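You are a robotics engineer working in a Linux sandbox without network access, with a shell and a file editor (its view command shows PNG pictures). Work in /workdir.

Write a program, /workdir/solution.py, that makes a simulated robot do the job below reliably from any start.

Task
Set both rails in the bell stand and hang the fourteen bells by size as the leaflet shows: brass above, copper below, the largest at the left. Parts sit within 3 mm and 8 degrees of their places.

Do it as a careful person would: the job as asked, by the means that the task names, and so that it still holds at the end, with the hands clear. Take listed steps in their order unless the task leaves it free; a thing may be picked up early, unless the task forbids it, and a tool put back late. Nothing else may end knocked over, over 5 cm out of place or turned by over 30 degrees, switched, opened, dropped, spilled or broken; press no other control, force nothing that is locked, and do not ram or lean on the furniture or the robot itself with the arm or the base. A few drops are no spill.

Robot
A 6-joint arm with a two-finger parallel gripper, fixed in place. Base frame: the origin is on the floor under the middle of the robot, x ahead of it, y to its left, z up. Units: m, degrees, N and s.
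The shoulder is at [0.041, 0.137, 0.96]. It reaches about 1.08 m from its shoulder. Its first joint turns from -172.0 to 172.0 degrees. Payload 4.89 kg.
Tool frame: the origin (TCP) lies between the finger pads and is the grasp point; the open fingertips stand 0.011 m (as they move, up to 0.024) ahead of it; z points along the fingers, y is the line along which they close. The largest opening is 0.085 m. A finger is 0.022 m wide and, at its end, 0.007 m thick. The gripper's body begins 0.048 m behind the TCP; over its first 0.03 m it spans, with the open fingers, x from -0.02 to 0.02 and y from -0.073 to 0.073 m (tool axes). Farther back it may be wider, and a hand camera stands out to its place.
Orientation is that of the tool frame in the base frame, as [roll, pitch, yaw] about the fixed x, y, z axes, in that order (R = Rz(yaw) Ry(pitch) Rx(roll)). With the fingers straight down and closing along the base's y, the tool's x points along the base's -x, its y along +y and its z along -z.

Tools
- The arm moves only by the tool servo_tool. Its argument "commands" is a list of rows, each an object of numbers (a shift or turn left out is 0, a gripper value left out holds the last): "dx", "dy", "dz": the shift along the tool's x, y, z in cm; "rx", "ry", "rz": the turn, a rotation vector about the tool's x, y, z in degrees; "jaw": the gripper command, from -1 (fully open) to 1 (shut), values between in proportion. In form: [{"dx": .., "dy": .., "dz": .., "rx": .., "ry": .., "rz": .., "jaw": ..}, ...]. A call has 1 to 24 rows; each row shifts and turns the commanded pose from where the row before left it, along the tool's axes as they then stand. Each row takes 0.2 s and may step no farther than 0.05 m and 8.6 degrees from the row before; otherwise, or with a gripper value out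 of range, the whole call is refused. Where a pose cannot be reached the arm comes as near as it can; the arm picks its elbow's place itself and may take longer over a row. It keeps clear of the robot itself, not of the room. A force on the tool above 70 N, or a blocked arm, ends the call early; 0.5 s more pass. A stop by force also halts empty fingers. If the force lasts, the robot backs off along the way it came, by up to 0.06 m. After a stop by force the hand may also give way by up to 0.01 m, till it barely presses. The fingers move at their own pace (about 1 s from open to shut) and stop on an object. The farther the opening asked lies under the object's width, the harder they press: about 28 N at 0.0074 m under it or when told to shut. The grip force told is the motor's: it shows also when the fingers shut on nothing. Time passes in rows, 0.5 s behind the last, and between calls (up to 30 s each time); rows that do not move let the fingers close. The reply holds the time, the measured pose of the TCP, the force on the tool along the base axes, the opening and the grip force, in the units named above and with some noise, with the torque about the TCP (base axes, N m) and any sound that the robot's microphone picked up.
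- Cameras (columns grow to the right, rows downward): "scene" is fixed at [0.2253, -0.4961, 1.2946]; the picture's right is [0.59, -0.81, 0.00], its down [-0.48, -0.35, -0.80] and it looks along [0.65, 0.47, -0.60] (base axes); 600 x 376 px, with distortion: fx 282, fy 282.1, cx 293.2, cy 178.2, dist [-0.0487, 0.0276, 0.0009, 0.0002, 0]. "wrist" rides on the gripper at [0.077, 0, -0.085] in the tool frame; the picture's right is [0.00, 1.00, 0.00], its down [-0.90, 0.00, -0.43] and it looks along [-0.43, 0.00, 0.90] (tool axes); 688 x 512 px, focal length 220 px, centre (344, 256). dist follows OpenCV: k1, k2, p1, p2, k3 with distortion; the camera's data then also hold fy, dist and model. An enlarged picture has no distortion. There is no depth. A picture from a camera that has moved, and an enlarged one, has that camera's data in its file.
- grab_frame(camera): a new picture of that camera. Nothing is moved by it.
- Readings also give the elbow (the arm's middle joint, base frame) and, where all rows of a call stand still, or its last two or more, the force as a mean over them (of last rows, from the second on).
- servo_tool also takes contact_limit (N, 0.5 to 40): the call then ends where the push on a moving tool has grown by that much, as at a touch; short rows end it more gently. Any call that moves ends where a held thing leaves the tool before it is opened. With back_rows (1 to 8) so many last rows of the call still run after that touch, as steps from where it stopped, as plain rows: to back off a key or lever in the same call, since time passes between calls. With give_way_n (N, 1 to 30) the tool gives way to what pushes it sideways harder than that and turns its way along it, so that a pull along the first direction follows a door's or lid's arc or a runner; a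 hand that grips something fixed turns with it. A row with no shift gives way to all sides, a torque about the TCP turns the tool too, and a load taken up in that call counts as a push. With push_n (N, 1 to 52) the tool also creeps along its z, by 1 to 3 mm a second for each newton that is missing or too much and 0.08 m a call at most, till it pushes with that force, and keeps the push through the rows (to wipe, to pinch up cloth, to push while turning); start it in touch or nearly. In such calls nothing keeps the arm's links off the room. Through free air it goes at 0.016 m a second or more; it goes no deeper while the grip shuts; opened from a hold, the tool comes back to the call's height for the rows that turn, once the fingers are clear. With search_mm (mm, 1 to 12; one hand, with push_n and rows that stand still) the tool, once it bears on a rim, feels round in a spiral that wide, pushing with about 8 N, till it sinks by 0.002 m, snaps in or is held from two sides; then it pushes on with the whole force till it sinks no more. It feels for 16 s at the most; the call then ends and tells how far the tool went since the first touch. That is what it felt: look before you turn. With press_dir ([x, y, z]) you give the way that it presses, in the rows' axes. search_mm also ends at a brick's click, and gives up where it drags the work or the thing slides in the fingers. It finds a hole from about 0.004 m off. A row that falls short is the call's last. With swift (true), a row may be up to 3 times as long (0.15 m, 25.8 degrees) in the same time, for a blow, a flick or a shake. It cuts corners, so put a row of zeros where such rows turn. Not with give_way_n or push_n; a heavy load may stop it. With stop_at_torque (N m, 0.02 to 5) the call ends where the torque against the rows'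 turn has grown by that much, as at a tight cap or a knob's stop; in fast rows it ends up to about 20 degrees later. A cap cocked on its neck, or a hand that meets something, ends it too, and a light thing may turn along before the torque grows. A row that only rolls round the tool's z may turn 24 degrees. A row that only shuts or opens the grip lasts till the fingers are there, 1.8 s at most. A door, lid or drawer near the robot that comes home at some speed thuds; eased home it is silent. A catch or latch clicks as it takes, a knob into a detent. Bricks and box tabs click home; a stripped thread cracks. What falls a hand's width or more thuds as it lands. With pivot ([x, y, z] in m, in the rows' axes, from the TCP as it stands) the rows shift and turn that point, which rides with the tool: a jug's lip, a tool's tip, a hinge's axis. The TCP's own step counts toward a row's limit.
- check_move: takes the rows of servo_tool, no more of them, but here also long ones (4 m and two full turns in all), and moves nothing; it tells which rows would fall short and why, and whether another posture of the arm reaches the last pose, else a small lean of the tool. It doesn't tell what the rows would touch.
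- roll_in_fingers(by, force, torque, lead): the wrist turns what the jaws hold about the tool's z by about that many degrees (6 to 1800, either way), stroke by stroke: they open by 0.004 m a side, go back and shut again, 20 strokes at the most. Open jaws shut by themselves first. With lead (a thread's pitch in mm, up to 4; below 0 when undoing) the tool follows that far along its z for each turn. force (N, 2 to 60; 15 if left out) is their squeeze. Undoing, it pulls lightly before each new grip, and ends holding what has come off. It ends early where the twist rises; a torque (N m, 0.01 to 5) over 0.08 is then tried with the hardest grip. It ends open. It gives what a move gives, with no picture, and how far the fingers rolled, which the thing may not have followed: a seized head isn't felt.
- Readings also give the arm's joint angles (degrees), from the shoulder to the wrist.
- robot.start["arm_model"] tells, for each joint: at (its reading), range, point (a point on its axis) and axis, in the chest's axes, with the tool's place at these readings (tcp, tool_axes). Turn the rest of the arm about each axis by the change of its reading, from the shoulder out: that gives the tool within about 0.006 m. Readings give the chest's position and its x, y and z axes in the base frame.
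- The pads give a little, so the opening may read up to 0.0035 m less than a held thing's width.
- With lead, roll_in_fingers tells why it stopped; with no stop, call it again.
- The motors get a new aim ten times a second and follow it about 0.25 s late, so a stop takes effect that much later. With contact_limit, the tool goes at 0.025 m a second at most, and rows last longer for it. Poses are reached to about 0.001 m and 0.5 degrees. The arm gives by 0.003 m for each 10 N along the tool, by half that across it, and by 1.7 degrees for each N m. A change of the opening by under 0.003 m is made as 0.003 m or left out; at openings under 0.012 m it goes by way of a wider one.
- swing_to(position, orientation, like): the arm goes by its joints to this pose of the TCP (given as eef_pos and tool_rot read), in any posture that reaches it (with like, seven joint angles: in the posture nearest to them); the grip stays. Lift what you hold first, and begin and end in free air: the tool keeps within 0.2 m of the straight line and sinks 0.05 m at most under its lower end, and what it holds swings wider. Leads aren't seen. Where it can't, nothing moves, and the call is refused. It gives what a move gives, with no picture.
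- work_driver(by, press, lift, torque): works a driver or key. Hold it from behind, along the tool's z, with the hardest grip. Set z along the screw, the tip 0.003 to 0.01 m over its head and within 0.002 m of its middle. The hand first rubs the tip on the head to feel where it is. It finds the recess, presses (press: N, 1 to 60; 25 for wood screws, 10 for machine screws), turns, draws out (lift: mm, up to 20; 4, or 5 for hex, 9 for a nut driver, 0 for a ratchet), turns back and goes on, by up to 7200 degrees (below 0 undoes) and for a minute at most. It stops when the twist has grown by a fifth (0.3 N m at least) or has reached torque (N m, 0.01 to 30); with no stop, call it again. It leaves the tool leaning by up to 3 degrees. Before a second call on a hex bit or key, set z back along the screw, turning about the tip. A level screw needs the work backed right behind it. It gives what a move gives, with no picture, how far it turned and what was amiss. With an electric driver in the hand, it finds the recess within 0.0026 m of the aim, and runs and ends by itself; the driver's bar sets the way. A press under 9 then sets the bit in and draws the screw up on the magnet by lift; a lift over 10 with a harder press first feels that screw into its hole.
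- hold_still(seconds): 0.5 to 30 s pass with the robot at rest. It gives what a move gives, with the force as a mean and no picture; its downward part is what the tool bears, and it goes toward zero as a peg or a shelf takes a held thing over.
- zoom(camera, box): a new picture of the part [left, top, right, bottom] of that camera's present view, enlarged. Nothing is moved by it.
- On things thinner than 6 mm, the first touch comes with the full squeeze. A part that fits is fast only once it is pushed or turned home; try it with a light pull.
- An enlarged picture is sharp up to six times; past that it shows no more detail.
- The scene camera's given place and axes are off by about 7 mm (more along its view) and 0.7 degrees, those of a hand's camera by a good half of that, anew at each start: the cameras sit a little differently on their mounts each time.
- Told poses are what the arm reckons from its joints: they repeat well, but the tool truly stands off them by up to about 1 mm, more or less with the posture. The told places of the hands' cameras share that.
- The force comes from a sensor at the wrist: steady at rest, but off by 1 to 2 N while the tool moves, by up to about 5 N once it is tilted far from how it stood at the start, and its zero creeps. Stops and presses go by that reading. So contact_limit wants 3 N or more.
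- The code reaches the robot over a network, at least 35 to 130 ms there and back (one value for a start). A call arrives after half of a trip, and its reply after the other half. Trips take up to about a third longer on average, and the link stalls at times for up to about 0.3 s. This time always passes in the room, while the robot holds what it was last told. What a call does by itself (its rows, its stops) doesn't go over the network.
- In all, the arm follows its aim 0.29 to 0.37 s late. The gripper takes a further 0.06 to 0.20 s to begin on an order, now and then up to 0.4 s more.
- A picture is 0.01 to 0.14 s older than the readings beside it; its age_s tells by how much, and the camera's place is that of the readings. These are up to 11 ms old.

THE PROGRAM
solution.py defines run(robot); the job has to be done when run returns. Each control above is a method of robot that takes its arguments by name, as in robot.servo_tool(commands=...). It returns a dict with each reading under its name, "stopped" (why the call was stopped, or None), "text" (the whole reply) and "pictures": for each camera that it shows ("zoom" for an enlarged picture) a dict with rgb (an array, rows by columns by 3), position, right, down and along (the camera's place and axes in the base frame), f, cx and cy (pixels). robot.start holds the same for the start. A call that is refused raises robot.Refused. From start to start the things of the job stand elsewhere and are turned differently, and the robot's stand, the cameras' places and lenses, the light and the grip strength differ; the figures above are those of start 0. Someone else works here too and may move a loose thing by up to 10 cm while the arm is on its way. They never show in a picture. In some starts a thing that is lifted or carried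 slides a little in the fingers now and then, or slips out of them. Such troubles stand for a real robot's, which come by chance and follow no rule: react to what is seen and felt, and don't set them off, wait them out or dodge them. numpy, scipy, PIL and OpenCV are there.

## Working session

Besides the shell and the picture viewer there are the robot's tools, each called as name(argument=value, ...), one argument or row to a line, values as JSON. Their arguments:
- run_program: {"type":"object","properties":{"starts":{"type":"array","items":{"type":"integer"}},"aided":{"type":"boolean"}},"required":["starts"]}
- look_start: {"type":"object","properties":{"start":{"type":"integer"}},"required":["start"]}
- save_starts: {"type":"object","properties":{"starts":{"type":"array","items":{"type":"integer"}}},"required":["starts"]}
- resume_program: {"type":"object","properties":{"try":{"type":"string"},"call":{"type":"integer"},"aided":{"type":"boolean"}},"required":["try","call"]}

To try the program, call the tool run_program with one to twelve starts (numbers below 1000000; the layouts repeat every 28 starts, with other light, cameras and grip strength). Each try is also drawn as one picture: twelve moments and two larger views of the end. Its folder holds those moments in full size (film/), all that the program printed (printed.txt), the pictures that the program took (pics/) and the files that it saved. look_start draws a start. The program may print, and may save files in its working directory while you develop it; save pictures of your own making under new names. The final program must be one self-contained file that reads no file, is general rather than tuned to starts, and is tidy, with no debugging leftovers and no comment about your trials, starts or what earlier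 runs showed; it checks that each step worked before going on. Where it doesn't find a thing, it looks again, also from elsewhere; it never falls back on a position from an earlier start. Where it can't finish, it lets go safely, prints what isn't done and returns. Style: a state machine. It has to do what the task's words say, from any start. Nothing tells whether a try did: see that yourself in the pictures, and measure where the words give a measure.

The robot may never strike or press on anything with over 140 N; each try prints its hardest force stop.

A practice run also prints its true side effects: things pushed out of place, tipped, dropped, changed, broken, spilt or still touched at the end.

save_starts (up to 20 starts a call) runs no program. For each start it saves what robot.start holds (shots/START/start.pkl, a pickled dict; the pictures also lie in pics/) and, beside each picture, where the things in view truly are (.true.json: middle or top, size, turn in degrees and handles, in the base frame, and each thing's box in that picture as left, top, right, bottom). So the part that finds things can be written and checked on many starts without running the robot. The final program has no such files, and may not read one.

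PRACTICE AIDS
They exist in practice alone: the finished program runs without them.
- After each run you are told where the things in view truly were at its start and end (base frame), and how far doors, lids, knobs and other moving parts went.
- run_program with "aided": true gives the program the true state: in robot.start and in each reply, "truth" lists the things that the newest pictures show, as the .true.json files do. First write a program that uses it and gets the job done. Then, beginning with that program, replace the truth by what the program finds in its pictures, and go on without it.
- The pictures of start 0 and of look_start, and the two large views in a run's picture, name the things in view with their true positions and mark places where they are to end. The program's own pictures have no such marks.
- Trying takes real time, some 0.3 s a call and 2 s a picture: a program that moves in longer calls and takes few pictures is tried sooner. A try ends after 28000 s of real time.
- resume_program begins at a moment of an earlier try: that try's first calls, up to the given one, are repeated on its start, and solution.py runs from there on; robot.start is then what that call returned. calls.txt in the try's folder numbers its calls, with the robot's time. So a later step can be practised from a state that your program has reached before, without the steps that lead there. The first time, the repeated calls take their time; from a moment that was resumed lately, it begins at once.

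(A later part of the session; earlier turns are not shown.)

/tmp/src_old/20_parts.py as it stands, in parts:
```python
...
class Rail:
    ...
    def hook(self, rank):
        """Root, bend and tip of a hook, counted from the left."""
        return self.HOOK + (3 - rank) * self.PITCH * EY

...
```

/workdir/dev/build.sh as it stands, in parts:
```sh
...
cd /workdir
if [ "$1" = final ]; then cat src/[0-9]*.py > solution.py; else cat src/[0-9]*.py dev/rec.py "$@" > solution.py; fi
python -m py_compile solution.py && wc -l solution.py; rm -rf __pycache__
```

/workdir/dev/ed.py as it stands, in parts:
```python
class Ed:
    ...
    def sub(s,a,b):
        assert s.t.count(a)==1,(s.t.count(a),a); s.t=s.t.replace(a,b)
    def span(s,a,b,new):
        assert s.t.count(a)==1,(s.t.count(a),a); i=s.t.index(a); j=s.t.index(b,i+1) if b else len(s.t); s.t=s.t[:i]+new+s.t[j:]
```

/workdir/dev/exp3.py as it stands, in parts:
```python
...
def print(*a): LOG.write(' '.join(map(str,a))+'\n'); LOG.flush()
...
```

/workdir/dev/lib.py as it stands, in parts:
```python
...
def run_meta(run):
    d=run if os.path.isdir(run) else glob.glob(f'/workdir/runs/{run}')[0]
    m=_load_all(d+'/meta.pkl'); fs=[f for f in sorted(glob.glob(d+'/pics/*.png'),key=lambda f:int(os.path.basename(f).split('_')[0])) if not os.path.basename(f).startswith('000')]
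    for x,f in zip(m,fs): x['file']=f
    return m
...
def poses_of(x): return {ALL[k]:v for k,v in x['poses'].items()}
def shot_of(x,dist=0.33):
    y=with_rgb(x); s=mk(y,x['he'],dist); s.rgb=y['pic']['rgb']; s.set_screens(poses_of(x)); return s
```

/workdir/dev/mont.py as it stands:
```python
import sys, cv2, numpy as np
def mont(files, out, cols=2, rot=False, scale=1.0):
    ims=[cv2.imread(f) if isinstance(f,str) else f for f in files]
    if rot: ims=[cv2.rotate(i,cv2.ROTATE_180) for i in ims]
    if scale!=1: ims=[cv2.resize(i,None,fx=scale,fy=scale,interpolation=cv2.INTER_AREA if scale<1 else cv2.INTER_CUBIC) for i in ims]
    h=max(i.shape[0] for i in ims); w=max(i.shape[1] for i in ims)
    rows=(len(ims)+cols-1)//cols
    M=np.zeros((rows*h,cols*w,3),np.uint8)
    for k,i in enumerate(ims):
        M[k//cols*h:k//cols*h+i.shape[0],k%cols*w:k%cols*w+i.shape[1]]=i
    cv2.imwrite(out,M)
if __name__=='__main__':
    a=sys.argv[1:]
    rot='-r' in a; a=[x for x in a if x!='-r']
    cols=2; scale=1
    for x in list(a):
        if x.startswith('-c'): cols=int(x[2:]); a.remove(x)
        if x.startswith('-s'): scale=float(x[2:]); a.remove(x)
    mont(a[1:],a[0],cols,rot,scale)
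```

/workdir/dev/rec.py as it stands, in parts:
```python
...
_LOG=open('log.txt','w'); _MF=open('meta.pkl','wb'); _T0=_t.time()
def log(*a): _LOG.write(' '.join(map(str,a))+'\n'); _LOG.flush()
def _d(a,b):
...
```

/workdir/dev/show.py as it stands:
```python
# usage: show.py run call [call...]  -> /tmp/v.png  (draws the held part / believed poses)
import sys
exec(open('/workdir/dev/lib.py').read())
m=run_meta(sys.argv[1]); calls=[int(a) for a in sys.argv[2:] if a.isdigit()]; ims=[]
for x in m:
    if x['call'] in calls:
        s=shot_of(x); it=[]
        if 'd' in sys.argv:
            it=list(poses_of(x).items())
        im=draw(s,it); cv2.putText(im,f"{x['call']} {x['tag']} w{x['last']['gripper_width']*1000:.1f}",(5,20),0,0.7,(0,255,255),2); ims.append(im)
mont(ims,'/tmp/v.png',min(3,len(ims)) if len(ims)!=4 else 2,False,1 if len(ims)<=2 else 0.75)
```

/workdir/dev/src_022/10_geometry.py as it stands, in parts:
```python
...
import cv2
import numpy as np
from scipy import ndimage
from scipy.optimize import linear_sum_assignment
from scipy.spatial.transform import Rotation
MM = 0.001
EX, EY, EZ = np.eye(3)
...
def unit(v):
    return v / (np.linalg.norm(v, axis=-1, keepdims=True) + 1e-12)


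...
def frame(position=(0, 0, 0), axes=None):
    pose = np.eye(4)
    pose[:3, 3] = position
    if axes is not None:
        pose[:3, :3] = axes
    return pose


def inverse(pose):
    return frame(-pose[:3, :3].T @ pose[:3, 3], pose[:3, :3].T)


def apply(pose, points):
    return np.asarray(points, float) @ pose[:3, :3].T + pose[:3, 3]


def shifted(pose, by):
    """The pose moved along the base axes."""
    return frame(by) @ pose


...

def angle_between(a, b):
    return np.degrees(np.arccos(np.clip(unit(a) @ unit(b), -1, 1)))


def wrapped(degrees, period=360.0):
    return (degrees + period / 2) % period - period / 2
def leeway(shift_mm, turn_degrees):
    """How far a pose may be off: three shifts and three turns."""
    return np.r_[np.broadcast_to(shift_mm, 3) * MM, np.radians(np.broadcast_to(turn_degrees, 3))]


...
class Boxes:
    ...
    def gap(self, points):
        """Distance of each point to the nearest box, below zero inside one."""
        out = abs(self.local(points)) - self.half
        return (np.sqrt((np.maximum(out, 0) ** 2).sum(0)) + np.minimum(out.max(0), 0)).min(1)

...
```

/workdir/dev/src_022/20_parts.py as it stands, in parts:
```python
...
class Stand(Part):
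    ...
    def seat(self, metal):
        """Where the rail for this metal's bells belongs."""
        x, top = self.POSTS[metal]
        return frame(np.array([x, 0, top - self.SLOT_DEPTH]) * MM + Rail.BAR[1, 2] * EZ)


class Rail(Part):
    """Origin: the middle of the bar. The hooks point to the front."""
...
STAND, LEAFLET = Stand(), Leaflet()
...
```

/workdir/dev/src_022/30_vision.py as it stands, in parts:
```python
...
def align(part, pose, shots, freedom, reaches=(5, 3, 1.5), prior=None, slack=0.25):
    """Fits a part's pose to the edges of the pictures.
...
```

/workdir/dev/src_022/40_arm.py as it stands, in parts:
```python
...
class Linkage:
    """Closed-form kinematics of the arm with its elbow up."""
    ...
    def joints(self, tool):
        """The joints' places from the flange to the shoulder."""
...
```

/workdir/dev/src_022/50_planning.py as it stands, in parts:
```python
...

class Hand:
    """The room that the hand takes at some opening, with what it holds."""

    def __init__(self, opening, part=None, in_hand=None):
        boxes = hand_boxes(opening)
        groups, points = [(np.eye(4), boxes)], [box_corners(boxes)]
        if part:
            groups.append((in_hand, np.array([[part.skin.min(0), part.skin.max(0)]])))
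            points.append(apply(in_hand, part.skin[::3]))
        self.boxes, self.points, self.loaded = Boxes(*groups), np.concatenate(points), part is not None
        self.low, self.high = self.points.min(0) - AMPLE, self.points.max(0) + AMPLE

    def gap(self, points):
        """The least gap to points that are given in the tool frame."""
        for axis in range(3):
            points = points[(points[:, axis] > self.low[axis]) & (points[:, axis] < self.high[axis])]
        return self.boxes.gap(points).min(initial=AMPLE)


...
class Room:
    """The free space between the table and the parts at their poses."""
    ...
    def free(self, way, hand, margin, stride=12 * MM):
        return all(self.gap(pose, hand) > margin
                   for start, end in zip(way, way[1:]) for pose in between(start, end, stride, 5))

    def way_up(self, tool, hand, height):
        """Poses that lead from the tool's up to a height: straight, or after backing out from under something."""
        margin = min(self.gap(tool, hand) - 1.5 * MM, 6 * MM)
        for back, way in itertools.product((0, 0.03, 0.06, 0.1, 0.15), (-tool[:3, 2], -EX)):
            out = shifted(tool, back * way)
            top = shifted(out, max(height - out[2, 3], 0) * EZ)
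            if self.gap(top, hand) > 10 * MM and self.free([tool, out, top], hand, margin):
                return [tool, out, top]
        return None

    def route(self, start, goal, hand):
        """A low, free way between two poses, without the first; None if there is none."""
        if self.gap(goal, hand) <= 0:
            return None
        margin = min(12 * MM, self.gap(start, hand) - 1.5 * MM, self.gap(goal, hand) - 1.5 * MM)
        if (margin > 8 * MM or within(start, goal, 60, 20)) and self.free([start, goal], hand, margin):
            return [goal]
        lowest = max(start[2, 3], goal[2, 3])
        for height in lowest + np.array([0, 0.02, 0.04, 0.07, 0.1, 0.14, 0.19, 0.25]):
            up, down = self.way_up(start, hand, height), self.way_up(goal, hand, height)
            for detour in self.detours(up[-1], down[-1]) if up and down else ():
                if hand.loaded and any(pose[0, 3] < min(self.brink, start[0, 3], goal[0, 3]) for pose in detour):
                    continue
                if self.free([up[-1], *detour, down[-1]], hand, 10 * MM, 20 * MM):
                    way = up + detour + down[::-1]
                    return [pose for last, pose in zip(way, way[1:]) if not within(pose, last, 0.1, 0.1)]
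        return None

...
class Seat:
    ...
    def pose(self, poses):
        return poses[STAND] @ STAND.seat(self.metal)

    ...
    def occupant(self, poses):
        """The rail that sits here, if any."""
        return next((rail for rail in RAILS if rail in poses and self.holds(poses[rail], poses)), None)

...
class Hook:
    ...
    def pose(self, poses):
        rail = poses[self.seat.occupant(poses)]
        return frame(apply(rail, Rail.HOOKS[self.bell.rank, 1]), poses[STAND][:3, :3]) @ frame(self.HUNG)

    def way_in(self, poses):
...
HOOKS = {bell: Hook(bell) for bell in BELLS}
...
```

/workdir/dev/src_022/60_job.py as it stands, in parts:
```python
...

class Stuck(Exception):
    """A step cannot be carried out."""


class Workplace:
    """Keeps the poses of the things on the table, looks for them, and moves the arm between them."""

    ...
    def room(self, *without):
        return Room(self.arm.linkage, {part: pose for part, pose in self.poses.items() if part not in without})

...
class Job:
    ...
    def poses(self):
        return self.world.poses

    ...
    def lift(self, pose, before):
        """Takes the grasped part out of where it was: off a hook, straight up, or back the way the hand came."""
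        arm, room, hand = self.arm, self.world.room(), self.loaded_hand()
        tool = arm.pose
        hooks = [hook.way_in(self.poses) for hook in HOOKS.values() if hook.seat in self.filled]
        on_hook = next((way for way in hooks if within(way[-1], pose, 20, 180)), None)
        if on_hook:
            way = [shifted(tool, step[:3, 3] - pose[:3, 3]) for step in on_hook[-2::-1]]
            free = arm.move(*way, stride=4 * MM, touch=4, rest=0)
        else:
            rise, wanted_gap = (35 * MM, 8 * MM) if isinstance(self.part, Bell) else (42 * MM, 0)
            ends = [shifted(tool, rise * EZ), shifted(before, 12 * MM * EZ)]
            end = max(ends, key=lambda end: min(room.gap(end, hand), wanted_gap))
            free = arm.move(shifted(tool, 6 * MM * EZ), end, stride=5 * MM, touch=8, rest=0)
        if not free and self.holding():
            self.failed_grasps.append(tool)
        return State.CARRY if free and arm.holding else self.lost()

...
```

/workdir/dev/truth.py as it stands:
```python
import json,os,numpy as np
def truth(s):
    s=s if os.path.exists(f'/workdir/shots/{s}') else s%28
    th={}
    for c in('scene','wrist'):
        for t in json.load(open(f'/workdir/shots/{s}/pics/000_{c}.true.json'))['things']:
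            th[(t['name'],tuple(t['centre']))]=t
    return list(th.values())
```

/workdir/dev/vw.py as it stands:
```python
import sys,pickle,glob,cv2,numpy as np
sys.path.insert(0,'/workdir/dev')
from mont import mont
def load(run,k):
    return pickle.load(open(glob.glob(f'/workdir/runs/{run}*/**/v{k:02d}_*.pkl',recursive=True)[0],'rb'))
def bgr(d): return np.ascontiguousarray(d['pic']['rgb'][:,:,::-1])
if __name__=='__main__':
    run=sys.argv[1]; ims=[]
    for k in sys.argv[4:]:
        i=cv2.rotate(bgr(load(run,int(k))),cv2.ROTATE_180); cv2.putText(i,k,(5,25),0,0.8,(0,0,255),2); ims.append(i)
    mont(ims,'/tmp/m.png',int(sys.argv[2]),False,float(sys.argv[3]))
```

```bash
cd /workdir && cat dev/lib.py && OMP_NUM_THREADS=1 python - <<'E'
exec(open('/workdir/dev/lib.py').read())
for r,lo,hi in (('022_start4',1340,1480),('022_start3',550,597)):
    m=run_meta(r); out=[]
    for x in m:
        if lo<=x['call']<=hi:
            s=shot_of(x); P=x['poses'][0]
            f=align(STAND,P,[s],leeway(2,0.3),(3,1.5))
            out.append('%d:%.2f/%.1f'%(x['call'],f.support,f.seen))
    print(r,' '.join(out))
E
```

```text
import sys,glob,pickle,os,time; sys.path.insert(0,'/workdir/dev')
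for _f in sorted(glob.glob('/workdir/src/[0-9]*.py')): exec(compile(open(_f).read(),_f,'exec'))
from vw import load
from mont import mont
from truth import truth
np.set_printoptions(suppress=True,linewidth=180,precision=4)
NOM=frame([0.0768,0,-0.0847],np.array([[0,1,0],[-0.9025,0,-0.4307],[-0.4307,0,0.9025]]).T)
def told(p): return frame(p['position'],Rotation.from_matrix(np.array([p[k] for k in('right','down','along')]).T).as_matrix())
def mk(d,he,dist=0.33):
    p=d['pic']; T=d.get('err',np.eye(4))@told(p); l=d['last']
    return Shot(p,T@nudged(np.eye(4),he),T@inverse(NOM),l['gripper_width'],dist)
def draw(shot,items,scale=1,rot=True):
    im=np.ascontiguousarray(shot.rgb[:,:,::-1])
    if scale!=1: im=cv2.resize(im,None,fx=scale,fy=scale,interpolation=cv2.INTER_CUBIC)
    for k,(o,pose) in enumerate(items):
        P=shot.outline(o,pose)[0]
        for u in (shot.project(P)[0]+.5)*scale-.5: cv2.circle(im,tuple(np.int32(np.round(u*16))),14,(0,255,0),-1,cv2.LINE_AA,4)
    return cv2.rotate(im,cv2.ROTATE_180) if rot else im
def true_bells(th):
    out=[]
    for t in th:
        if t['name'].endswith('bell'):
            m=t['name'].split()[0]; r=int(round(((48 if m=='brass' else 47)-t['size'][0]*1000)/4)); b=BELLS[r+7*(m!='brass')]
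            out.append((b,frame([*t['centre'][:2],t['foot_top_z'][0]+b.drop],turn(EZ,t['yaw']+90))))
    return out
def run_meta(run):
    d=run if os.path.isdir(run) else glob.glob(f'/workdir/runs/{run}')[0]
    m=_load_all(d+'/meta.pkl'); fs=[f for f in sorted(glob.glob(d+'/pics/*.png'),key=lambda f:int(os.path.basename(f).split('_')[0])) if not os.path.basename(f).startswith('000')]
    for x,f in zip(m,fs): x['file']=f
    return m
def with_rgb(x):
    x=dict(x); x['pic']=dict(x['pic'],rgb=cv2.imread(x['file'])[:,:,::-1].copy()); return x

def which(t):
    m=t['name'].split()[0]; r=int(round(((48 if m=='brass' else 47)-t['size'][0]*1000)/4)); return BELLS[r+7*(m!='brass')]

def _load_all(p):
    f=open(p,'rb'); o=[]
    while True:
        try: o.append(pickle.load(f))
        except EOFError: return o[0] if isinstance(o[0],list) else o
ALL=[STAND,LEAFLET,RAIL_TRAY,*BELL_TRAYS,*RAILS,*BELLS]
np.set_printoptions(legacy='1.25')
def poses_of(x): return {ALL[k]:v for k,v in x['poses'].items()}
def shot_of(x,dist=0.33):
    y=with_rgb(x); s=mk(y,x['he'],dist); s.rgb=y['pic']['rgb']; s.set_screens(poses_of(x)); return s
022_start4 1343:0.25/0.0 1345:0.00/0.0 1351:0.00/0.0 1353:0.00/0.0 1355:0.00/0.0 1357:0.04/0.4 1359:0.05/0.4 1361:0.06/0.7 1363:0.12/0.8 1365:0.11/0.4 1367:0.05/0.5 1369:0.05/0.3 1371:0.04/0.3 1373:0.06/0.4 1375:0.10/0.9 1377:0.08/0.5 1379:0.06/0.4 1381:0.10/0.6 1383:0.08/0.7 1385:0.06/0.6 1387:0.10/0.4 1389:0.09/0.4 1391:0.11/0.4 1393:0.08/0.4 1395:0.07/0.6 1397:0.09/0.3 1399:0.09/0.8 1401:0.09/0.9 1403:0.08/0.8 1405:0.03/0.2 1407:0.04/0.3 1409:0.10/0.3 1411:0.10/0.4 1413:0.05/0.4 1415:0.02/0.4 1417:0.12/0.8 1419:0.11/0.7 1421:0.13/0.4 1423:0.08/0.3 1425:0.07/0.4 1427:0.10/0.4 1429:0.00/0.0 1431:0.00/0.0 1433:0.08/0.3 1435:0.05/0.3 1437:0.00/0.0 1439:0.00/0.0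 1442:0.16/0.5 1444:0.09/0.4 1446:0.11/0.4 1448:0.07/0.2 1450:0.05/0.3 1452:0.12/0.3 1454:0.00/0.0 1456:0.00/0.0 1458:0.00/0.0 1460:0.12/0.4 1462:0.00/0.0 1464:0.00/0.0 1466:0.00/0.0 1468:0.00/0.0 1470:0.16/0.6 1473:0.00/0.0 1478:0.09/0.9 1480:0.08/0.9
022_start3 552:0.62/0.3 554:0.69/0.6 556:0.68/0.4 558:0.73/0.2 560:0.69/0.2 562:0.70/0.4 564:0.38/0.0 566:0.00/0.0 568:0.15/0.0 571:0.00/0.0 575:0.00/0.0 578:0.76/0.1 584:0.79/0.1 586:0.34/0.0 588:0.51/0.1 591:0.74/0.0 596:0.19/0.3
```

```bash
cd /workdir && ls runs/022_start3 && cat runs/022_start3/printed.txt | head; grep -l FOLLOWED runs/*/log.txt | while read f; do echo $f $(grep -m1 "found the stand" $f | cut -c20-) $(grep FOLLOWED $f | cut -c13-); done
```

```text
calls.txt
film
film.png
log.txt
meta.pkl
pics
printed.txt
solution.py
SEARCH: brass bell 2 was not found
Both rails are set and all fourteen bells hang.
runs/011_start25/log.txt (0.9338 0.0403 0.7398 | -0 0 0) (0.9327 0.0413 0.7398 | -0 0 0)
runs/021_start26/log.txt (0.7806 -0.0592 0.7395 | -0 0 -2)
runs/022_start3/log.txt (0.7912 -0.0516 0.7423 | 0 -0 2) (0.8137 -0.0572 0.7413 | 0 -0 -4)
runs/022_start4/log.txt (0.9476 -0.0154 0.7397 | 0 0 4) (0.9395 0.1807 0.7393 | 0 0 -11)
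```

```bash
cd /workdir && awk '/call 951 /,0' runs/022_start7/log.txt | grep -v "polish\|refresh\|in_hand\|on_table" | cut -c1-190 | head -30
```

```text
(no output)
```

```bash
cd /workdir && grep -n "call 9[5-9][0-9] " runs/022_start7/log.txt | head -3; awk '/call 9[5-9][0-9] /{f=1} f' runs/022_start7/log.txt | grep -v "polish\|refresh\|in_hand\|on_table" | cut -c1-200 | head -30; python dev/story.py 021_start26; grep -B12 -A3 FOLLOWED runs/021_start26/log.txt | cut -c1-170
```

```text
823:HANG copper bell 5 call 950 t 2442.1 real 10589 cpu 3714
826:RELEASE copper bell 5 call 954 t 2448.3 real 10597 cpu 3714
827:CHECK copper bell 5 call 956 t 2451.5 real 10599 cpu 3714
HANG copper bell 5 call 950 t 2442.1 real 10589 cpu 3714
RELEASE copper bell 5 call 954 t 2448.3 real 10597 cpu 3714
CHECK copper bell 5 call 956 t 2451.5 real 10599 cpu 3714
    checked copper bell 5 (True, '[-1.2 -0.1 1.1 | -0.5 0.9 -1.0]')
PICK brass bell 3 call 960 t 2456.2 real 10603 cpu 3714
    confirm 963 brass bell 3 sup 0.67 [0.4 -0.5 -0.1 | 0.3 0.3 -0.5] ERR [-1.   0.7  1.1] yaw -1 tilt 103/102
    grasp cost 2.7 final False w 41.1/40.4 (-0.0035 -0.0060 -0.0515 | 0 -60 -120) CARRY
CARRY brass bell 3 call 966 t 2469.5 real 10612 cpu 3715
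SET_DOWN brass bell 3 call 966 t 2469.5 real 10612 cpu 3715
    no route (0.5279 0.0503 0.7950 | 178 59 -179) (0.5630 0.0662 0.9146 | 180 22 135) 0.0077292025 0.03
SEARCH brass bell 3 call 973 t 2482.0 real 10655 cpu 3747
    searched brass bell 3 False
    STUCK SEARCH brass bell 3 was not found
REVIEW brass bell 3 call 973 t 2482.0 real 11017 cpu 4109
    STUCK REVIEW there is no place to look from
END ['brass bell 1', 'brass bell 3'] calls 973 real 11050 cpu 4142
021_start26 | b6@1 ?1 (808,-157,764) P CLEAR | rail@19 aside | b6@32 aside | rail@52 ?52 (595,-68,769u) P c MOVED781,-59,740 S ok | b6@84 ?84 (629,-89,782u) HUNG
    polish find_rails 58 a rail sup 0.67 (0.5953 -0.0677 0.7687 | -0 -0 -3) ERR [-0.2  0.2 -0.4] yaw 0 tilt 0/0
    polish find_rails 58 a rail sup 0.68 (0.5952 -0.0677 0.7690 | -0 -1 -3) ERR [-0.2  0.2 -0.2] yaw 0 tilt 1/0
    polish find_rails 58 a rail sup 0.81 (0.7234 -0.0710 0.7418 | 180 -55 178) ERR [155.4  -4.3 -41.6] yaw 1 tilt 125/0
    polish find_rails 58 a rail sup 0.67 (0.5953 -0.0677 0.7686 | -0 -0 -3) ERR [-0.2  0.2 -0.4] yaw 0 tilt 0/0
    polish find_rails 58 a rail sup 0.42 (0.6402 -0.0593 0.7458 | 170 -61 -169) ERR [ 70.7   9.4 -38.4] yaw 5 tilt 119/0
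    searched a rail (0.5952 -0.0677 0.7689 | -0 -1 -3)
PICK a rail call 58 t 828.5 real 198 cpu 53
    confirm 61 a rail sup 0.65 [0.2 -0.2 -0.5 | 0.1 0.6 0.1] ERR [-0.  -0.  -0.5] yaw 0 tilt 0/0
    grasp cost 3.0 final True w 58.8/58.6 (-0.0226 0.0280 -0.0142 | 0 -20 0) CARRY
CARRY a rail call 64 t 853.8 real 215 cpu 53
    track_stand 66 the stand sup 0.36 [-2.0 1.0 -0.3 | 0.0 0.0 -0.4] 
    on_table the stand 0.59 (0.7806 -0.0593 0.7392 | 0 0 -2)
    FOLLOWED (0.7806 -0.0592 0.7395 | -0 0 -2)
SEAT a rail call 73 t 865.3 real 229 cpu 54
    in_hand 74 a rail sup 0.64 [-0.6 -0.1 0.6 | -0.1 -1.9 -0.2] ERR [ 0.   0.  -0.6] yaw -1 tilt 2/0
   [call 76 t 871.4 stopped in row 17: the force on the tool changed  [0.7398, -0.0296, 0.839] [0.2, 0.7, -1.3] 0.0588 ]
```

```bash
cd /workdir && OMP_NUM_THREADS=1 python dev/show.py 022_start3 578 584 586 588 591 596 d
```

```text
(no output)
```

View /tmp/v.png

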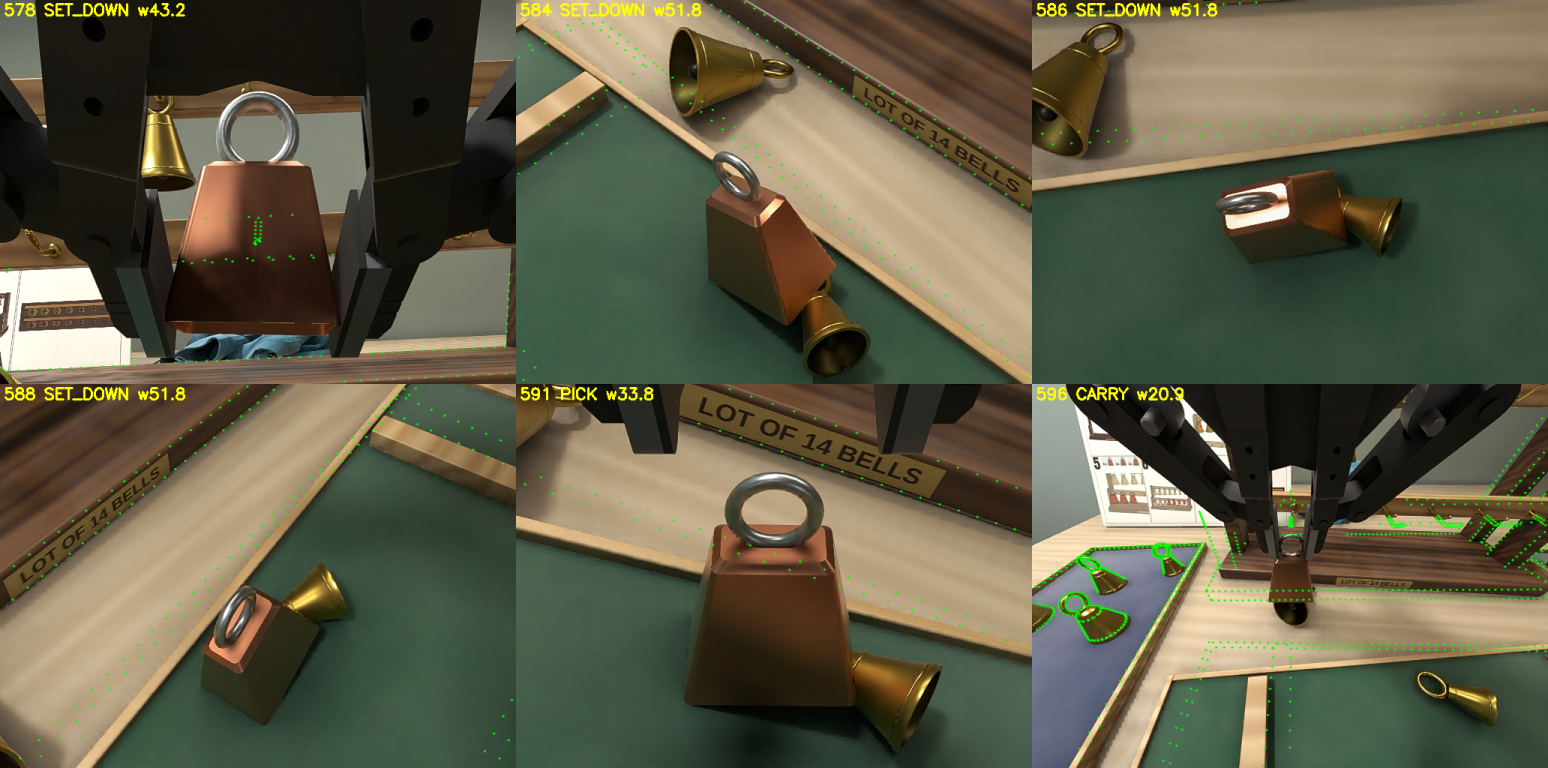

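```bash
cd /workdir && OMP_NUM_THREADS=1 python dev/show.py 022_start3 545 554 558 562 575 578 d; OMP_NUM_THREADS=1 python - <<'E'
exec(open('/workdir/dev/lib.py').read())
m=run_meta('022_start3'); last={}
for x in m:
    for t in x['truth'] or []:
        if 'bell' not in t['name'].split()[-1] and 'rail' != t['name'].split()[-1]:
            k=(t['name'],round(t['centre'][1]*2)); v=(tuple(np.round(t['centre'][:2],3)),round(t['yaw']))
            if k not in last or abs(np.array(last[k][0])-v[0]).max()>0.0015: print(x['call'],x['tag'],k,v); last[k]=v
E
```

```text
3 SURVEY ('bell stand', 0) ((0.792, -0.052), -88)
596 CARRY ('bell stand', 0) ((0.814, -0.058), -94)
```

View /tmp/v.png

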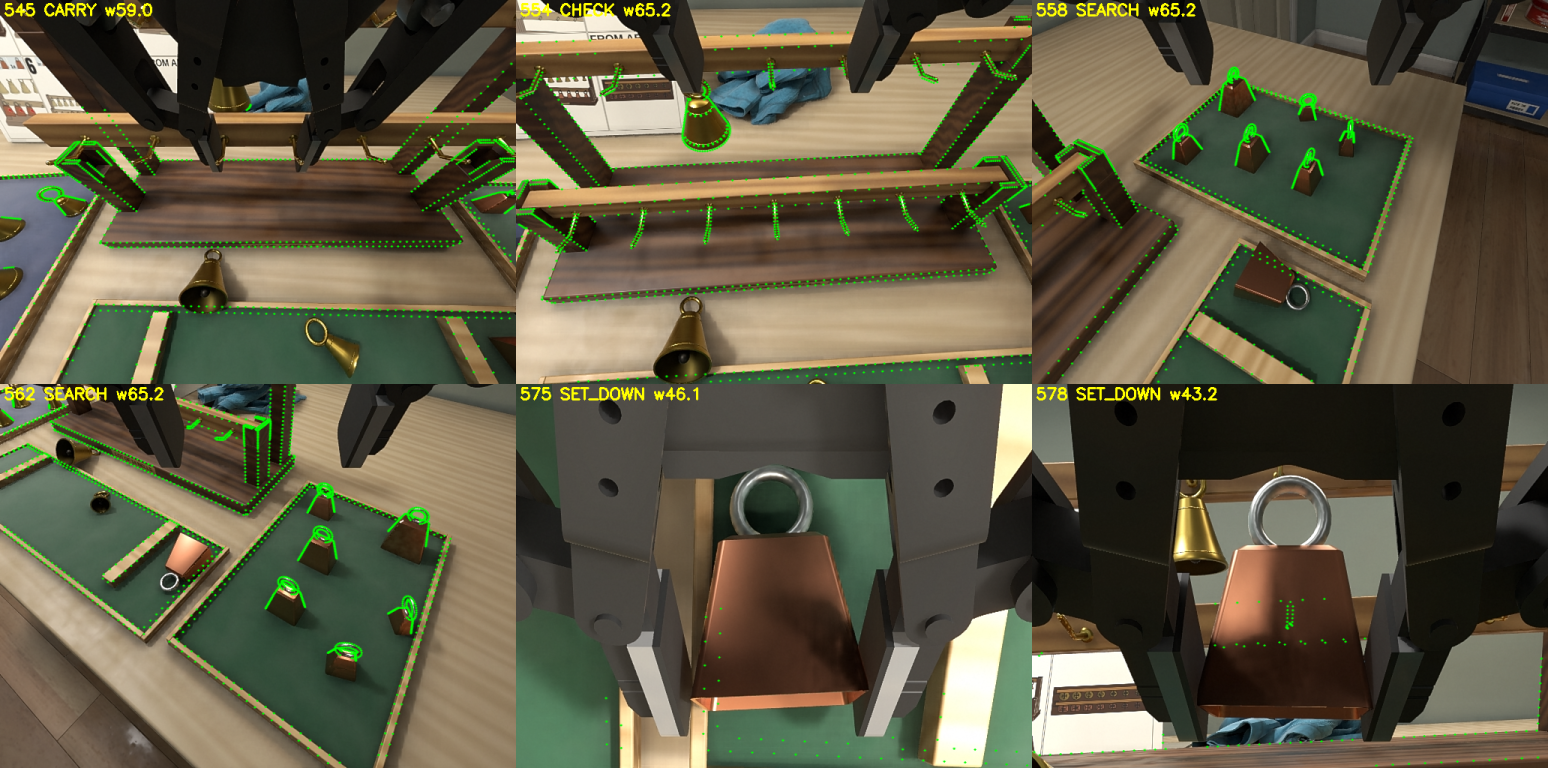

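```bash
cd /workdir && OMP_NUM_THREADS=1 python - <<'E'
exec(open('/workdir/dev/lib.py').read())
m=run_meta('022_start7'); x=m[-1]; print(x['call'])
st=pickle.load(open('shots/7/start.pkl','rb')); L=Linkage(st)
P=poses_of(x); room=Room(L,P)
T=frame((0.5279,0.0503,0.7950),Rotation.from_euler('xyz',(178,59,-179),degrees=True).as_matrix()); h=Hand(0.047)
print(L.spans)
for dz in (0,0.02,0.05,0.08,0.12,0.16,0.2,0.3):
    t=shifted(T,dz*EZ); j=L.joints(t); print(dz,room.gap(t,h),np.linalg.norm(j[3]-L.base))
print(st['arm_model']['range'])
E
```

```text
969
[0.18658307988384942, 0.8069234239981199]
0 0.008203715 0.211750515760608
0.02 0.028203636 0.2007206850363709
0.05 0.03 0.1869881336244356
0.08 0 0.17731421497226202
0.12 0 0.17187598955177705
0.16 0 0.1756199895728718
0.2 0.03 0.18799841938364437
0.3 0.03 0.246162483075064
[[-170.0, 170.0], [-95.0, 112.0], [0.0, 0.0], [2.0, 164.0], [-66.0, 273.0], [-170.0, 170.0], [-175.0, 175.0]]
```

```bash
cd /workdir && PYTHONPATH=dev python - <<'E'
from ed import Ed
with Ed('src/10_geometry.py') as e:
    e.sub('''def inverse(pose):
    return frame(-pose[:3, :3].T @ pose[:3, 3], pose[:3, :3].T)


''','')
    e.sub('import numpy as np\n','import numpy as np\nfrom numpy.linalg import inv as inverse\n')
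    e.sub('''def angle_between(a, b):
    return np.degrees(np.arccos(np.clip(unit(a) @ unit(b), -1, 1)))


''','')
with Ed('dev/rec.py') as e:
    e.sub("def log(*a):","def angle_between(a,b): return np.degrees(np.arccos(np.clip(unit(a)@unit(b),-1,1)))\ndef log(*a):")
with Ed('src/50_planning.py') as e:
    e.span('    def way_up(self','    def route(self','''    def way_up(self, tool, hand, height):
        """Poses that lead from the tool's up to a height.

        They go straight up, or back out from under something first, or slant away from the robot's shoulder.
        """
        margin = min(self.gap(tool, hand) - 1.5 * MM, 6 * MM)
        retreats = [(back * way, 0) for back in (0.03, 0.06, 0.1, 0.15) for way in (-tool[:3, 2], -EX)]
        for retreat, slant in [(0, 0), *retreats, (0, 0.05)]:
            out = shifted(tool, retreat)
            top = shifted(out, (slant, 0, max(height - out[2, 3], 0)))
            if self.gap(top, hand) > 10 * MM and self.free([tool, out, top], hand, margin):
                return [tool, out, top]
        return None

''')
    e.sub('''class Hand:
''','''class Stuck(Exception):
    """A step cannot be carried out."""


class Hand:
''')
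    e.sub('''        rail = poses[self.seat.occupant(poses)]
        return frame(apply(rail, Rail.HOOKS[self.bell.rank, 1]), poses[STAND][:3, :3]) @ frame(self.HUNG)
''','''        rail = self.seat.occupant(poses)
        if rail is None:
            raise Stuck(f"{self.seat.name} is not in its posts")
        return frame(apply(poses[rail], Rail.HOOKS[self.bell.rank, 1]), poses[STAND][:3, :3]) @ frame(self.HUNG)
''')
with Ed('src/60_job.py') as e:
    e.sub('''class Stuck(Exception):
    """A step cannot be carried out."""


''','')
    e.sub("for hook in HOOKS.values() if hook.seat in self.filled]\n        on_hook","for hook in HOOKS.values() if hook.seat.occupant(self.poses)]\n        on_hook")
E
cat dev/ed.py; cat src/20_parts.py
```

```text
class Ed:
    def __init__(s,f): s.f='/workdir/'+f; s.t=open(s.f).read()
    def __enter__(s): return s
    def __exit__(s,e,*a):
        if e is None: open(s.f,'w').write(s.t)
    def sub(s,a,b):
        assert s.t.count(a)==1,(s.t.count(a),a); s.t=s.t.replace(a,b)
    def span(s,a,b,new):
        assert s.t.count(a)==1,(s.t.count(a),a); i=s.t.index(a); j=s.t.index(b,i+1) if b else len(s.t); s.t=s.t[:i]+new+s.t[j:]


# ------------------------------------------------------------------ the hand

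FULL_OPENING = 85 * MM
FINGERS_DOWN = np.diag([-1.0, 1.0, -1.0])


def tool_axes(heading, lean=0.0, cant=0.0):
    """Fingers down, then leaned forward and canted to the left; the camera looks toward heading."""
    return turn(EZ, heading) @ turn(EX, cant) @ turn(EY, -lean) @ FINGERS_DOWN


def fingertip(opening):
    """How far the fingertips stand ahead of the TCP; they swing on links."""
    return np.sqrt((57.15 * MM) ** 2 - (opening / 2 - 4.9 * MM) ** 2) - 32.9 * MM


def hand_boxes(opening):
    """Fingers, links, body, and last the camera, in the tool frame."""
    half, tip = opening / 2 / MM, fingertip(opening) / MM
    boxes = []
    for side in (1, -1):
        boxes += [box((-11, 11), (side * half, side * (half + 7.5)), (tip - 38, tip - 2)),
                  box((-9, 9), (side * half, side * (half + 7.5)), (tip - 10, tip)),
                  box((-8, 8), (side * (half + 2), side * (half + 14)), (tip - 45, tip - 8)),
                  box((-19, 19), (side * (half + 1), side * (half + 17)), (tip - 64, tip - 40)),
                  box((-13, 13), (side * (half + 2), side * (half + 34)), (tip - 64, tip - 42)),
                  box((-19, 19), (side * 7, side * (half + 18)), (-75, tip - 60)),
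                  box((-14, 14), (side * 7, side * (45 + 0.6 * half)), (-60, tip - 58))]
    boxes += [box((-20, 20), (-64 - 0.22 * half, 64 + 0.22 * half), (-100, -50)),
              box((-39, 39), (-43, 43), (-200, -86)),
              box((-56, -30), (-20, 20), (-127, -87)),
              box((30, 100), (-16, 16), (-126, -78))]
    return np.array(boxes)


class Pads:
    """The borders of both finger pads that the wrist camera sees against the room."""

    def __init__(self, opening):
        half, tip = opening / 2 / MM, fingertip(opening) / MM
        lines = np.array([[(-11, half, tip - 24), (-11, half, tip - 4)],
                          [(-7.5, half, tip), (7.5, half, tip)],
                          [(10.2, half + 1, tip - 1.6), (10.2, half + 6.5, tip - 1.6)]]) * MM
        self.edges = along_lines(np.r_[lines, lines * (1, -1, 1)], 0.5 * MM)
        self.solids = hand_boxes(opening)[:-1]

    def outline(self, eye):
        return self.edges


@dataclass
class Grasp:
    """A tool pose in a part's frame, the part's width there, and the opening to come with."""

    pose: np.ndarray
    width: float
    opening: float
    cost: float
    final: bool = False     # whether the part can go to its place in this grasp


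def grasp_at(point, axes, depth, width, slack, cost, final=False):
    """A grasp whose fingertips reach so many mm past the point."""
    pose = frame(point, axes) @ frame((depth * MM - fingertip(width)) * EZ)
    return Grasp(pose, width, min(width + slack * MM, FULL_OPENING), cost, final)


# ------------------------------------------------------------------ the parts

class Part:
    """A thing made of boxes. In its own frame x points to the back and y to the left."""

    def __init__(self, name, solids, edges):
        self.name, self.solids, self.edges = name, np.array(solids), edges
        self.shape = Boxes((np.eye(4), self.solids))
        self.skin = np.r_[along_lines([line for solid in solids for line in box_edges(solid)], 6 * MM)[0],
                          box_corners(self.solids)]

    def unhidden(self, eye, points, directions):
        seen = ~self.shape.hide(eye, points, -0.2 * MM)
        return points[seen], directions[seen]

    def outline(self, eye):
        """The edge points that can be seen from the eye, with the edges' directions."""
        return self.unhidden(eye, *self.edges)


class Tray(Part):
    """Origin: on the table under the middle."""

    FELT = 6.0

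    def __init__(self, name, x, y, rim, height, battens=()):
        solids = [box((-x, x), (-y, y), (0, self.FELT)), *battens]
        for side in (1, -1):
            solids += [box((side * x, side * (x - rim)), (-y, y), (0, height)),
                       box((-x, x), (side * y, side * (y - rim)), (0, height))]
        borders = [box((-x + inset, x - inset), (-y + inset, y - inset), (0, height)) for inset in (0, rim)]
        tops = [line for solid in (*borders, *battens) for line in box_edges(solid, axes=[0, 1])
                if line[0][2] == solid[1, 2]]
        super().__init__(name, solids, along_lines(tops, 8 * MM))
        self.spots = around(((x - 35) // 25 * 25, (y - 35) // 25 * 25, 0), 25) + self.FELT * MM * EZ


class Leaflet(Part):
    """Origin: the middle of the sheet's lower edge. It leans back."""

    def __init__(self):
        half, back, top, steps = 212, 148, 267, 8
        corners = np.array([(0, half, 1), (back, half, top), (back, -half, top), (0, -half, 1)]) * MM
        solids = [box((back * i / steps - 2, back), (-half, half), (top * i / steps, top * (i + 1) / steps))
                  for i in range(steps)]
        super().__init__("the leaflet", solids, along_lines(np.stack([corners, np.roll(corners, 1, 0)], 1), 8 * MM))


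class Stand(Part):
    """Origin: on the table under the middle of the board."""

    BOARD = box((-71, 71), (-219.1, 219.1), (2, 20))
    POSTS = {"brass": (50.4, 211.2), "copper": (-14.6, 111.2)}     # x and top, mm
    SLOT_DEPTH = 26.2

    def __init__(self):
        solids, shafts, crowns = [self.BOARD], [], []
        for (x, top), side in itertools.product(self.POSTS.values(), (1, -1)):
            floor = top - self.SLOT_DEPTH
            inner, end, lip, outer = (side * y for y in (191.3, 205.4, 208.5, 212.4))
            solids.append(box((x - 14.8, x + 14.8), (inner, outer), (20, floor)))
            shafts += box_edges(solids[-1], axes=[2])
            solids.append(box((x - 15.4, x + 15.4), (end, outer), (floor, top - 4.5)))
            solids.append(box((x - 15.4, x + 15.4), (lip, outer), (floor, top)))
            crowns += [[(x - 15.4, y, top), (x + 15.4, y, top)] for y in (lip, outer)]
            for way in (1, -1):
                wall, rim, face = (x + way * d for d in (8.3, 11.3, 15.4))
                solids.append(box((wall, face), (inner, end), (floor, top - 4.5)))
                solids.append(box((rim, face), (inner, end), (floor, top)))
                crowns += [[(at, inner, top), (at, end, top)] for at in (rim, face)]
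                crowns += [[(face, y, floor), (face, y, top)] for y in (inner, outer)]
                crowns += [[(rim, inner, top), (face, inner, top)],
                           [(face, lip, top), (face, outer, top)],
                           [(wall, inner, floor), (wall, inner, top - 4.5)]]
        super().__init__("the stand", solids, joined(
            along_lines(box_edges(self.BOARD), 8 * MM), along_lines(shafts, 6 * MM),
            along_lines(np.array(crowns) * MM, 2 * MM)))

    def seat(self, metal):
        """Where the rail for this metal's bells belongs."""
        x, top = self.POSTS[metal]
        return frame(np.array([x, 0, top - self.SLOT_DEPTH]) * MM + Rail.BAR[1, 2] * EZ)


class Rail(Part):
    """Origin: the middle of the bar. The hooks point to the front."""

    BAR = box((-7.9, 7.9), (-204.9, 204.9), (-10.9, 10.9))
    HOOK = np.array([(-8, 0, -1.9), (-26.6, 0, -5.0), (-41.4, 0, 3.4)]) * MM       # root, bend, tip
    HOOK_RADIUS = 1.3 * MM
    PITCH = 56 * MM
    HOOKS = HOOK + np.arange(3, -4, -1)[:, None, None] * PITCH * EY                # from the left
    middle = np.zeros(3)

    def __init__(self):
        super().__init__("a rail", [self.BAR], joined(along_lines(box_edges(self.BAR, axes=[1]), 12 * MM),
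                                                      along_lines(box_edges(self.BAR, axes=[0, 2]), 3 * MM)))
        self.bare = Part("a bar", [self.BAR], along_lines(box_edges(self.BAR * (1, 0.8, 1), axes=[1]), 12 * MM))
        self.look_alikes = ([frame(shift * way) for shift in np.diag([3 * MM, self.PITCH, 3 * MM]) for way in (1, -1)]
                            + [frame(axes=turn(EY, roll)) for roll in (10, -10, 90, -90, 180)])
        self.wires = along_lines([hook[i:i + 2] for hook in self.HOOKS for i in (0, 1)], 3 * MM)
        self.skin = np.concatenate([self.skin, self.HOOKS[:, 2] - self.HOOK_RADIUS * EX] +
                                   [self.wires[0] + self.HOOK_RADIUS * way for way in (EY, -EY, EZ, -EZ)])

    @cached_property
    def grasps(self):
        """Across the bar between two hooks, or across two hooks, which lets the hand lean toward the stand."""
        grasps, over_hooks = [], self.PITCH + 2 * self.HOOK_RADIUS
        for y, flip in itertools.product(np.array([0.5, -0.5, 1.5, -1.5]) * self.PITCH, (0, 180)):
            lopsided = 3 * (abs(y) > self.PITCH)
            for roll, lean, (depth, slack) in itertools.product((0, 90, 180, 270), (0, 20, -20),
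                                                                ((7, 16), (2, 16), (2, 8), (-2, 8))):
                width = 2 * self.BAR[1, 2 if roll % 180 else 0]
                cost = lopsided + abs(lean) / 20 + ((7 - depth) / 5) ** 2 + (16 - slack) / 8
                grasps.append(grasp_at(y * EY, turn(EY, roll) @ tool_axes(90 + flip, lean), depth, width, slack, cost,
                                       final=roll == 0))
            for lean, (x, z, depth) in itertools.product(range(-180, 180, 10),
                                                         ((-27, -2, 13), (-27, -2, 9), (-27, -2, 5), (-40, 2, 4))):
                cost = lopsided + 3 + abs(lean - 20) / 40 + (13 - depth) / 2
                grasps.append(grasp_at((x * MM, y, z * MM), tool_axes(flip, lean), depth, over_hooks, 14, cost,
                                       final=depth > 5 and abs(lean) < 60))
        return grasps

    def outline(self, eye):
        _, bends, tips = self.HOOKS.transpose(1, 0, 2)
        across = unit(np.cross(tips - bends, tips - eye))
        caps = tips + self.HOOK_RADIUS * unit(np.cross(tips - eye, across))
        return self.unhidden(eye, *joined(self.edges, wire_outline(eye, *self.wires, self.HOOK_RADIUS),
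                                          (caps, across)))


class Bell:
    """Origin: the middle of the ring. x goes through the ring, the body hangs along -z."""

    RING, WIRE, BEAD = 8.9 * MM, 1.7 * MM, 0.45 * MM

    def __init__(self, metal, rank):
        self.metal, self.rank = metal, rank
        self.name = f"{metal} bell {rank + 1}"
        self.size = ((48 if metal == "brass" else 46) - 4 * rank) * MM
        self.height = 0.95 * self.size
        self.drop = self.height + 10.5 * MM     # from the ring's middle to the mouth
        self.middle = (0.45 * self.height - self.drop) * EZ
        if metal == "brass":
            section = circle(36)
            profile = [(1.01, 0.0), (0.97, 0.06), (0.5, 0.82), (0.43, 0.93), (0.12, 1.0)]
            self.beads = np.r_[self.level(circle(30), 0.924, 0.137), self.level(circle(15), 0.5, 0.827)]
        else:
            section = np.array([(1, 1), (-1, 1), (-1, -1), (1, -1)]) * (0.7, 1)
            profile = [(1.015, 0.0), (0.62, 0.91), (0.56, 1.0)]
        levels = np.array([self.level(section, wide, high) for wide, high in profile])
        self.body = levels.reshape(-1, 3)
        core = np.r_[0.275 * self.size * section.max(0), 0.42 * self.height]
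        self.solids = np.array([[self.middle - core, self.middle + core]])
        angles = np.radians(np.arange(-60, 241, 12))
        self.ring = self.RING * np.c_[0 * angles, np.cos(angles), np.sin(angles)]
        self.ring_directions = np.c_[0 * angles, -np.sin(angles), np.cos(angles)]
        loops = [low + (high - low) * share for low, high in zip(levels, levels[1:])
                 for share in np.linspace(0, 1, int((high - low)[0, 2] / (6 * MM)) + 1, endpoint=False)]
        lines = np.concatenate([np.stack([loop, np.roll(loop, 1, axis=0)], 1) for loop in (*loops, levels[-1])])
        self.skin = np.r_[along_lines(lines, 5 * MM)[0], self.ring * (1 + self.WIRE / self.RING)]
        self.shoulders = along_lines(lines[lines[:, 0, 2] > -25 * MM], 2 * MM)[0]
        self.look_alikes = [frame(self.middle + shift * way * EZ, turn(axis, angle * way)) @ frame(-self.middle)
                            for shift, axis, angle in ((3 * MM, EZ, 0), (0, EZ, 15), (0, EZ, 45), (0, EX, 7), (0, EY, 7))
                            for way in (1, -1)]

    def level(self, section, wide, high):
        """Points round the body, at these shares of its width and height."""
        return np.insert(section * wide * self.size / 2, 2, high * self.height - self.drop, axis=1)

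    def likenesses(self, steps):
        """The other bells that differ from this one by so many steps at most, in size or metal."""
        return [other for other in BELLS if 0 < abs(other.rank - self.rank) + (other.metal != self.metal) <= steps]

    @cached_property
    def grasps(self):
        return self.ring_grasps() + self.body_grasps()

    def ring_grasps(self):
        """By the ring's rims, which leaves its hole free for the hook, or flat on the ring."""
        grasps, across = [], 2 * (self.RING + self.WIRE)
        for flip, lean in itertools.product((0, 180), range(-110, 111, 11)):
            above = 5 * MM * min((lean / 70) ** 2, 1) * EZ
            for cant, (depth, slack) in itertools.product((0, 15, -15, 30, -30), ((10, 13), (7, 13), (5, 9), (3, 7))):
                cost = abs(lean - 22) / 30 + abs(cant) / 15 + ((10 - depth) / 3.5) ** 2
                grasps.append(grasp_at(above, tool_axes(flip, lean, cant), depth, across, slack, cost, final=True))
            for depth in (7, 3):
                grasps.append(grasp_at(above, tool_axes(flip + 90, lean), depth, 2 * self.WIRE, 13,
                                       2 + abs(lean) / 60 + (7 - depth) / 3))
        fingers = Boxes((np.eye(4), hand_boxes(across - 2.5 * MM)))
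        return [grasp for grasp in grasps
                if not grasp.final or fingers.gap(apply(inverse(grasp.pose), self.shoulders)).min() > 0.3 * MM]

    def body_grasps(self):
        """Across the lip, or round the flanks, down which a cone is apt to slide."""
        grasps, lip, cone = [], (1 * MM - self.drop) * EZ, self.metal == "brass"
        for heading, lean in itertools.product(range(0, 360, 15), range(-180, 180, 15)):
            axes = tool_axes(heading, lean)
            width = np.ptp(self.body @ axes[:, 1])
            cost = abs(lean) / 90 + (0 if cone else abs(wrapped(heading, 90)) / 4)
            for aside, (depth, slack) in itertools.product((0, 5, -5), ((8, 10), (5, 8), (2, 5))):
                grasps.append(grasp_at(lip + aside * MM * axes[:, 0], axes, depth, width, slack,
                                       2 + cost + abs(aside) / 10 + ((8 - depth) / 3) ** 2))
            for depth in (9, 3):
                grasps.append(grasp_at(self.middle, axes, depth, width, 8, (12 if cone else 4) + cost + (9 - depth) / 3))
        return grasps

    def pinches(self, lay):
        """For a bell that lies against something: the fingers come from above and shut on it any way round."""
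        grasps = []
        for heading, lean in itertools.product(range(-150, 151, 10), (0, 12, 24)):
            axes = lay.T @ tool_axes(heading, lean)
            x, y, z = ((self.skin - self.middle) @ axes).T / MM
            askew = abs(axes[2, 1]) * np.hypot(*axes[:2, 1])
            for aside, depth in itertools.product((0, 4, -4, 8, -8), (8, 4, 1)):
                held = y[(abs(x - aside) < 13) & (z < depth + 2)] * MM
                point = self.middle + axes @ (aside * MM, (held.min() + held.max()) / 2, 0)
                grasps.append(grasp_at(point, axes, depth, np.ptp(held), 8,
                                       20 + 8 * askew + abs(aside) / 4 + (8 - depth) / 2))
        return grasps

    def body_outline(self, eye):
        sight = unit(self.middle - eye)
        side = unit(np.cross(sight, (0.3, 0.5, 0.1)))
        rays = self.body - eye
        flat = np.c_[rays @ side, rays @ np.cross(sight, side)] / (rays @ sight)[:, None]
        rim = self.body[cv2.convexHull(np.float32(flat * 1000), returnPoints=False)[:, 0]]
        return along_lines(np.stack([rim, np.roll(rim, -1, axis=0)], axis=1), self.drop / 24)

    def ring_outline(self, eye):
        points, directions = wire_outline(eye, self.ring, self.ring_directions, self.WIRE)
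        cores = self.ring - eye
        missed_by = (cores ** 2).sum(1) - (unit(points - eye) @ cores.T) ** 2
        seen = missed_by.min(1) > (0.9 * self.WIRE) ** 2
        return points[seen], directions[seen]

    def bead_outline(self, eye):
        """Two thin beads show on a brass bell from nearby; the lower one looks like the lip of a smaller bell."""
        outward = unit(self.beads * (1, 1, 0)) + 0.32 * EZ
        beads = self.beads[(outward * unit(eye - self.beads)).sum(1) > 0.25]
        return wire_outline(eye, beads, unit(np.cross(EZ, beads)), self.BEAD)

    def outline(self, eye):
        beads = [self.bead_outline(eye)] if self.metal == "brass" and np.linalg.norm(eye) < 0.265 else []
        return joined(self.body_outline(eye), self.ring_outline(eye), *beads)


METALS = ("brass", "copper")
STAND, LEAFLET = Stand(), Leaflet()
RAILS = [Rail(), Rail()]
BELLS = [Bell(metal, rank) for metal in METALS for rank in range(7)]
BELL_TRAYS = [Tray("a bell tray", 142.5, 97.5, 5, 13.6) for _ in METALS]
RAIL_TRAY = Tray("the rail tray", 65, 215, 5, 10, [box((-44, 60), (y - 8, y + 8), (6, 18)) for y in (140, -140)])
```

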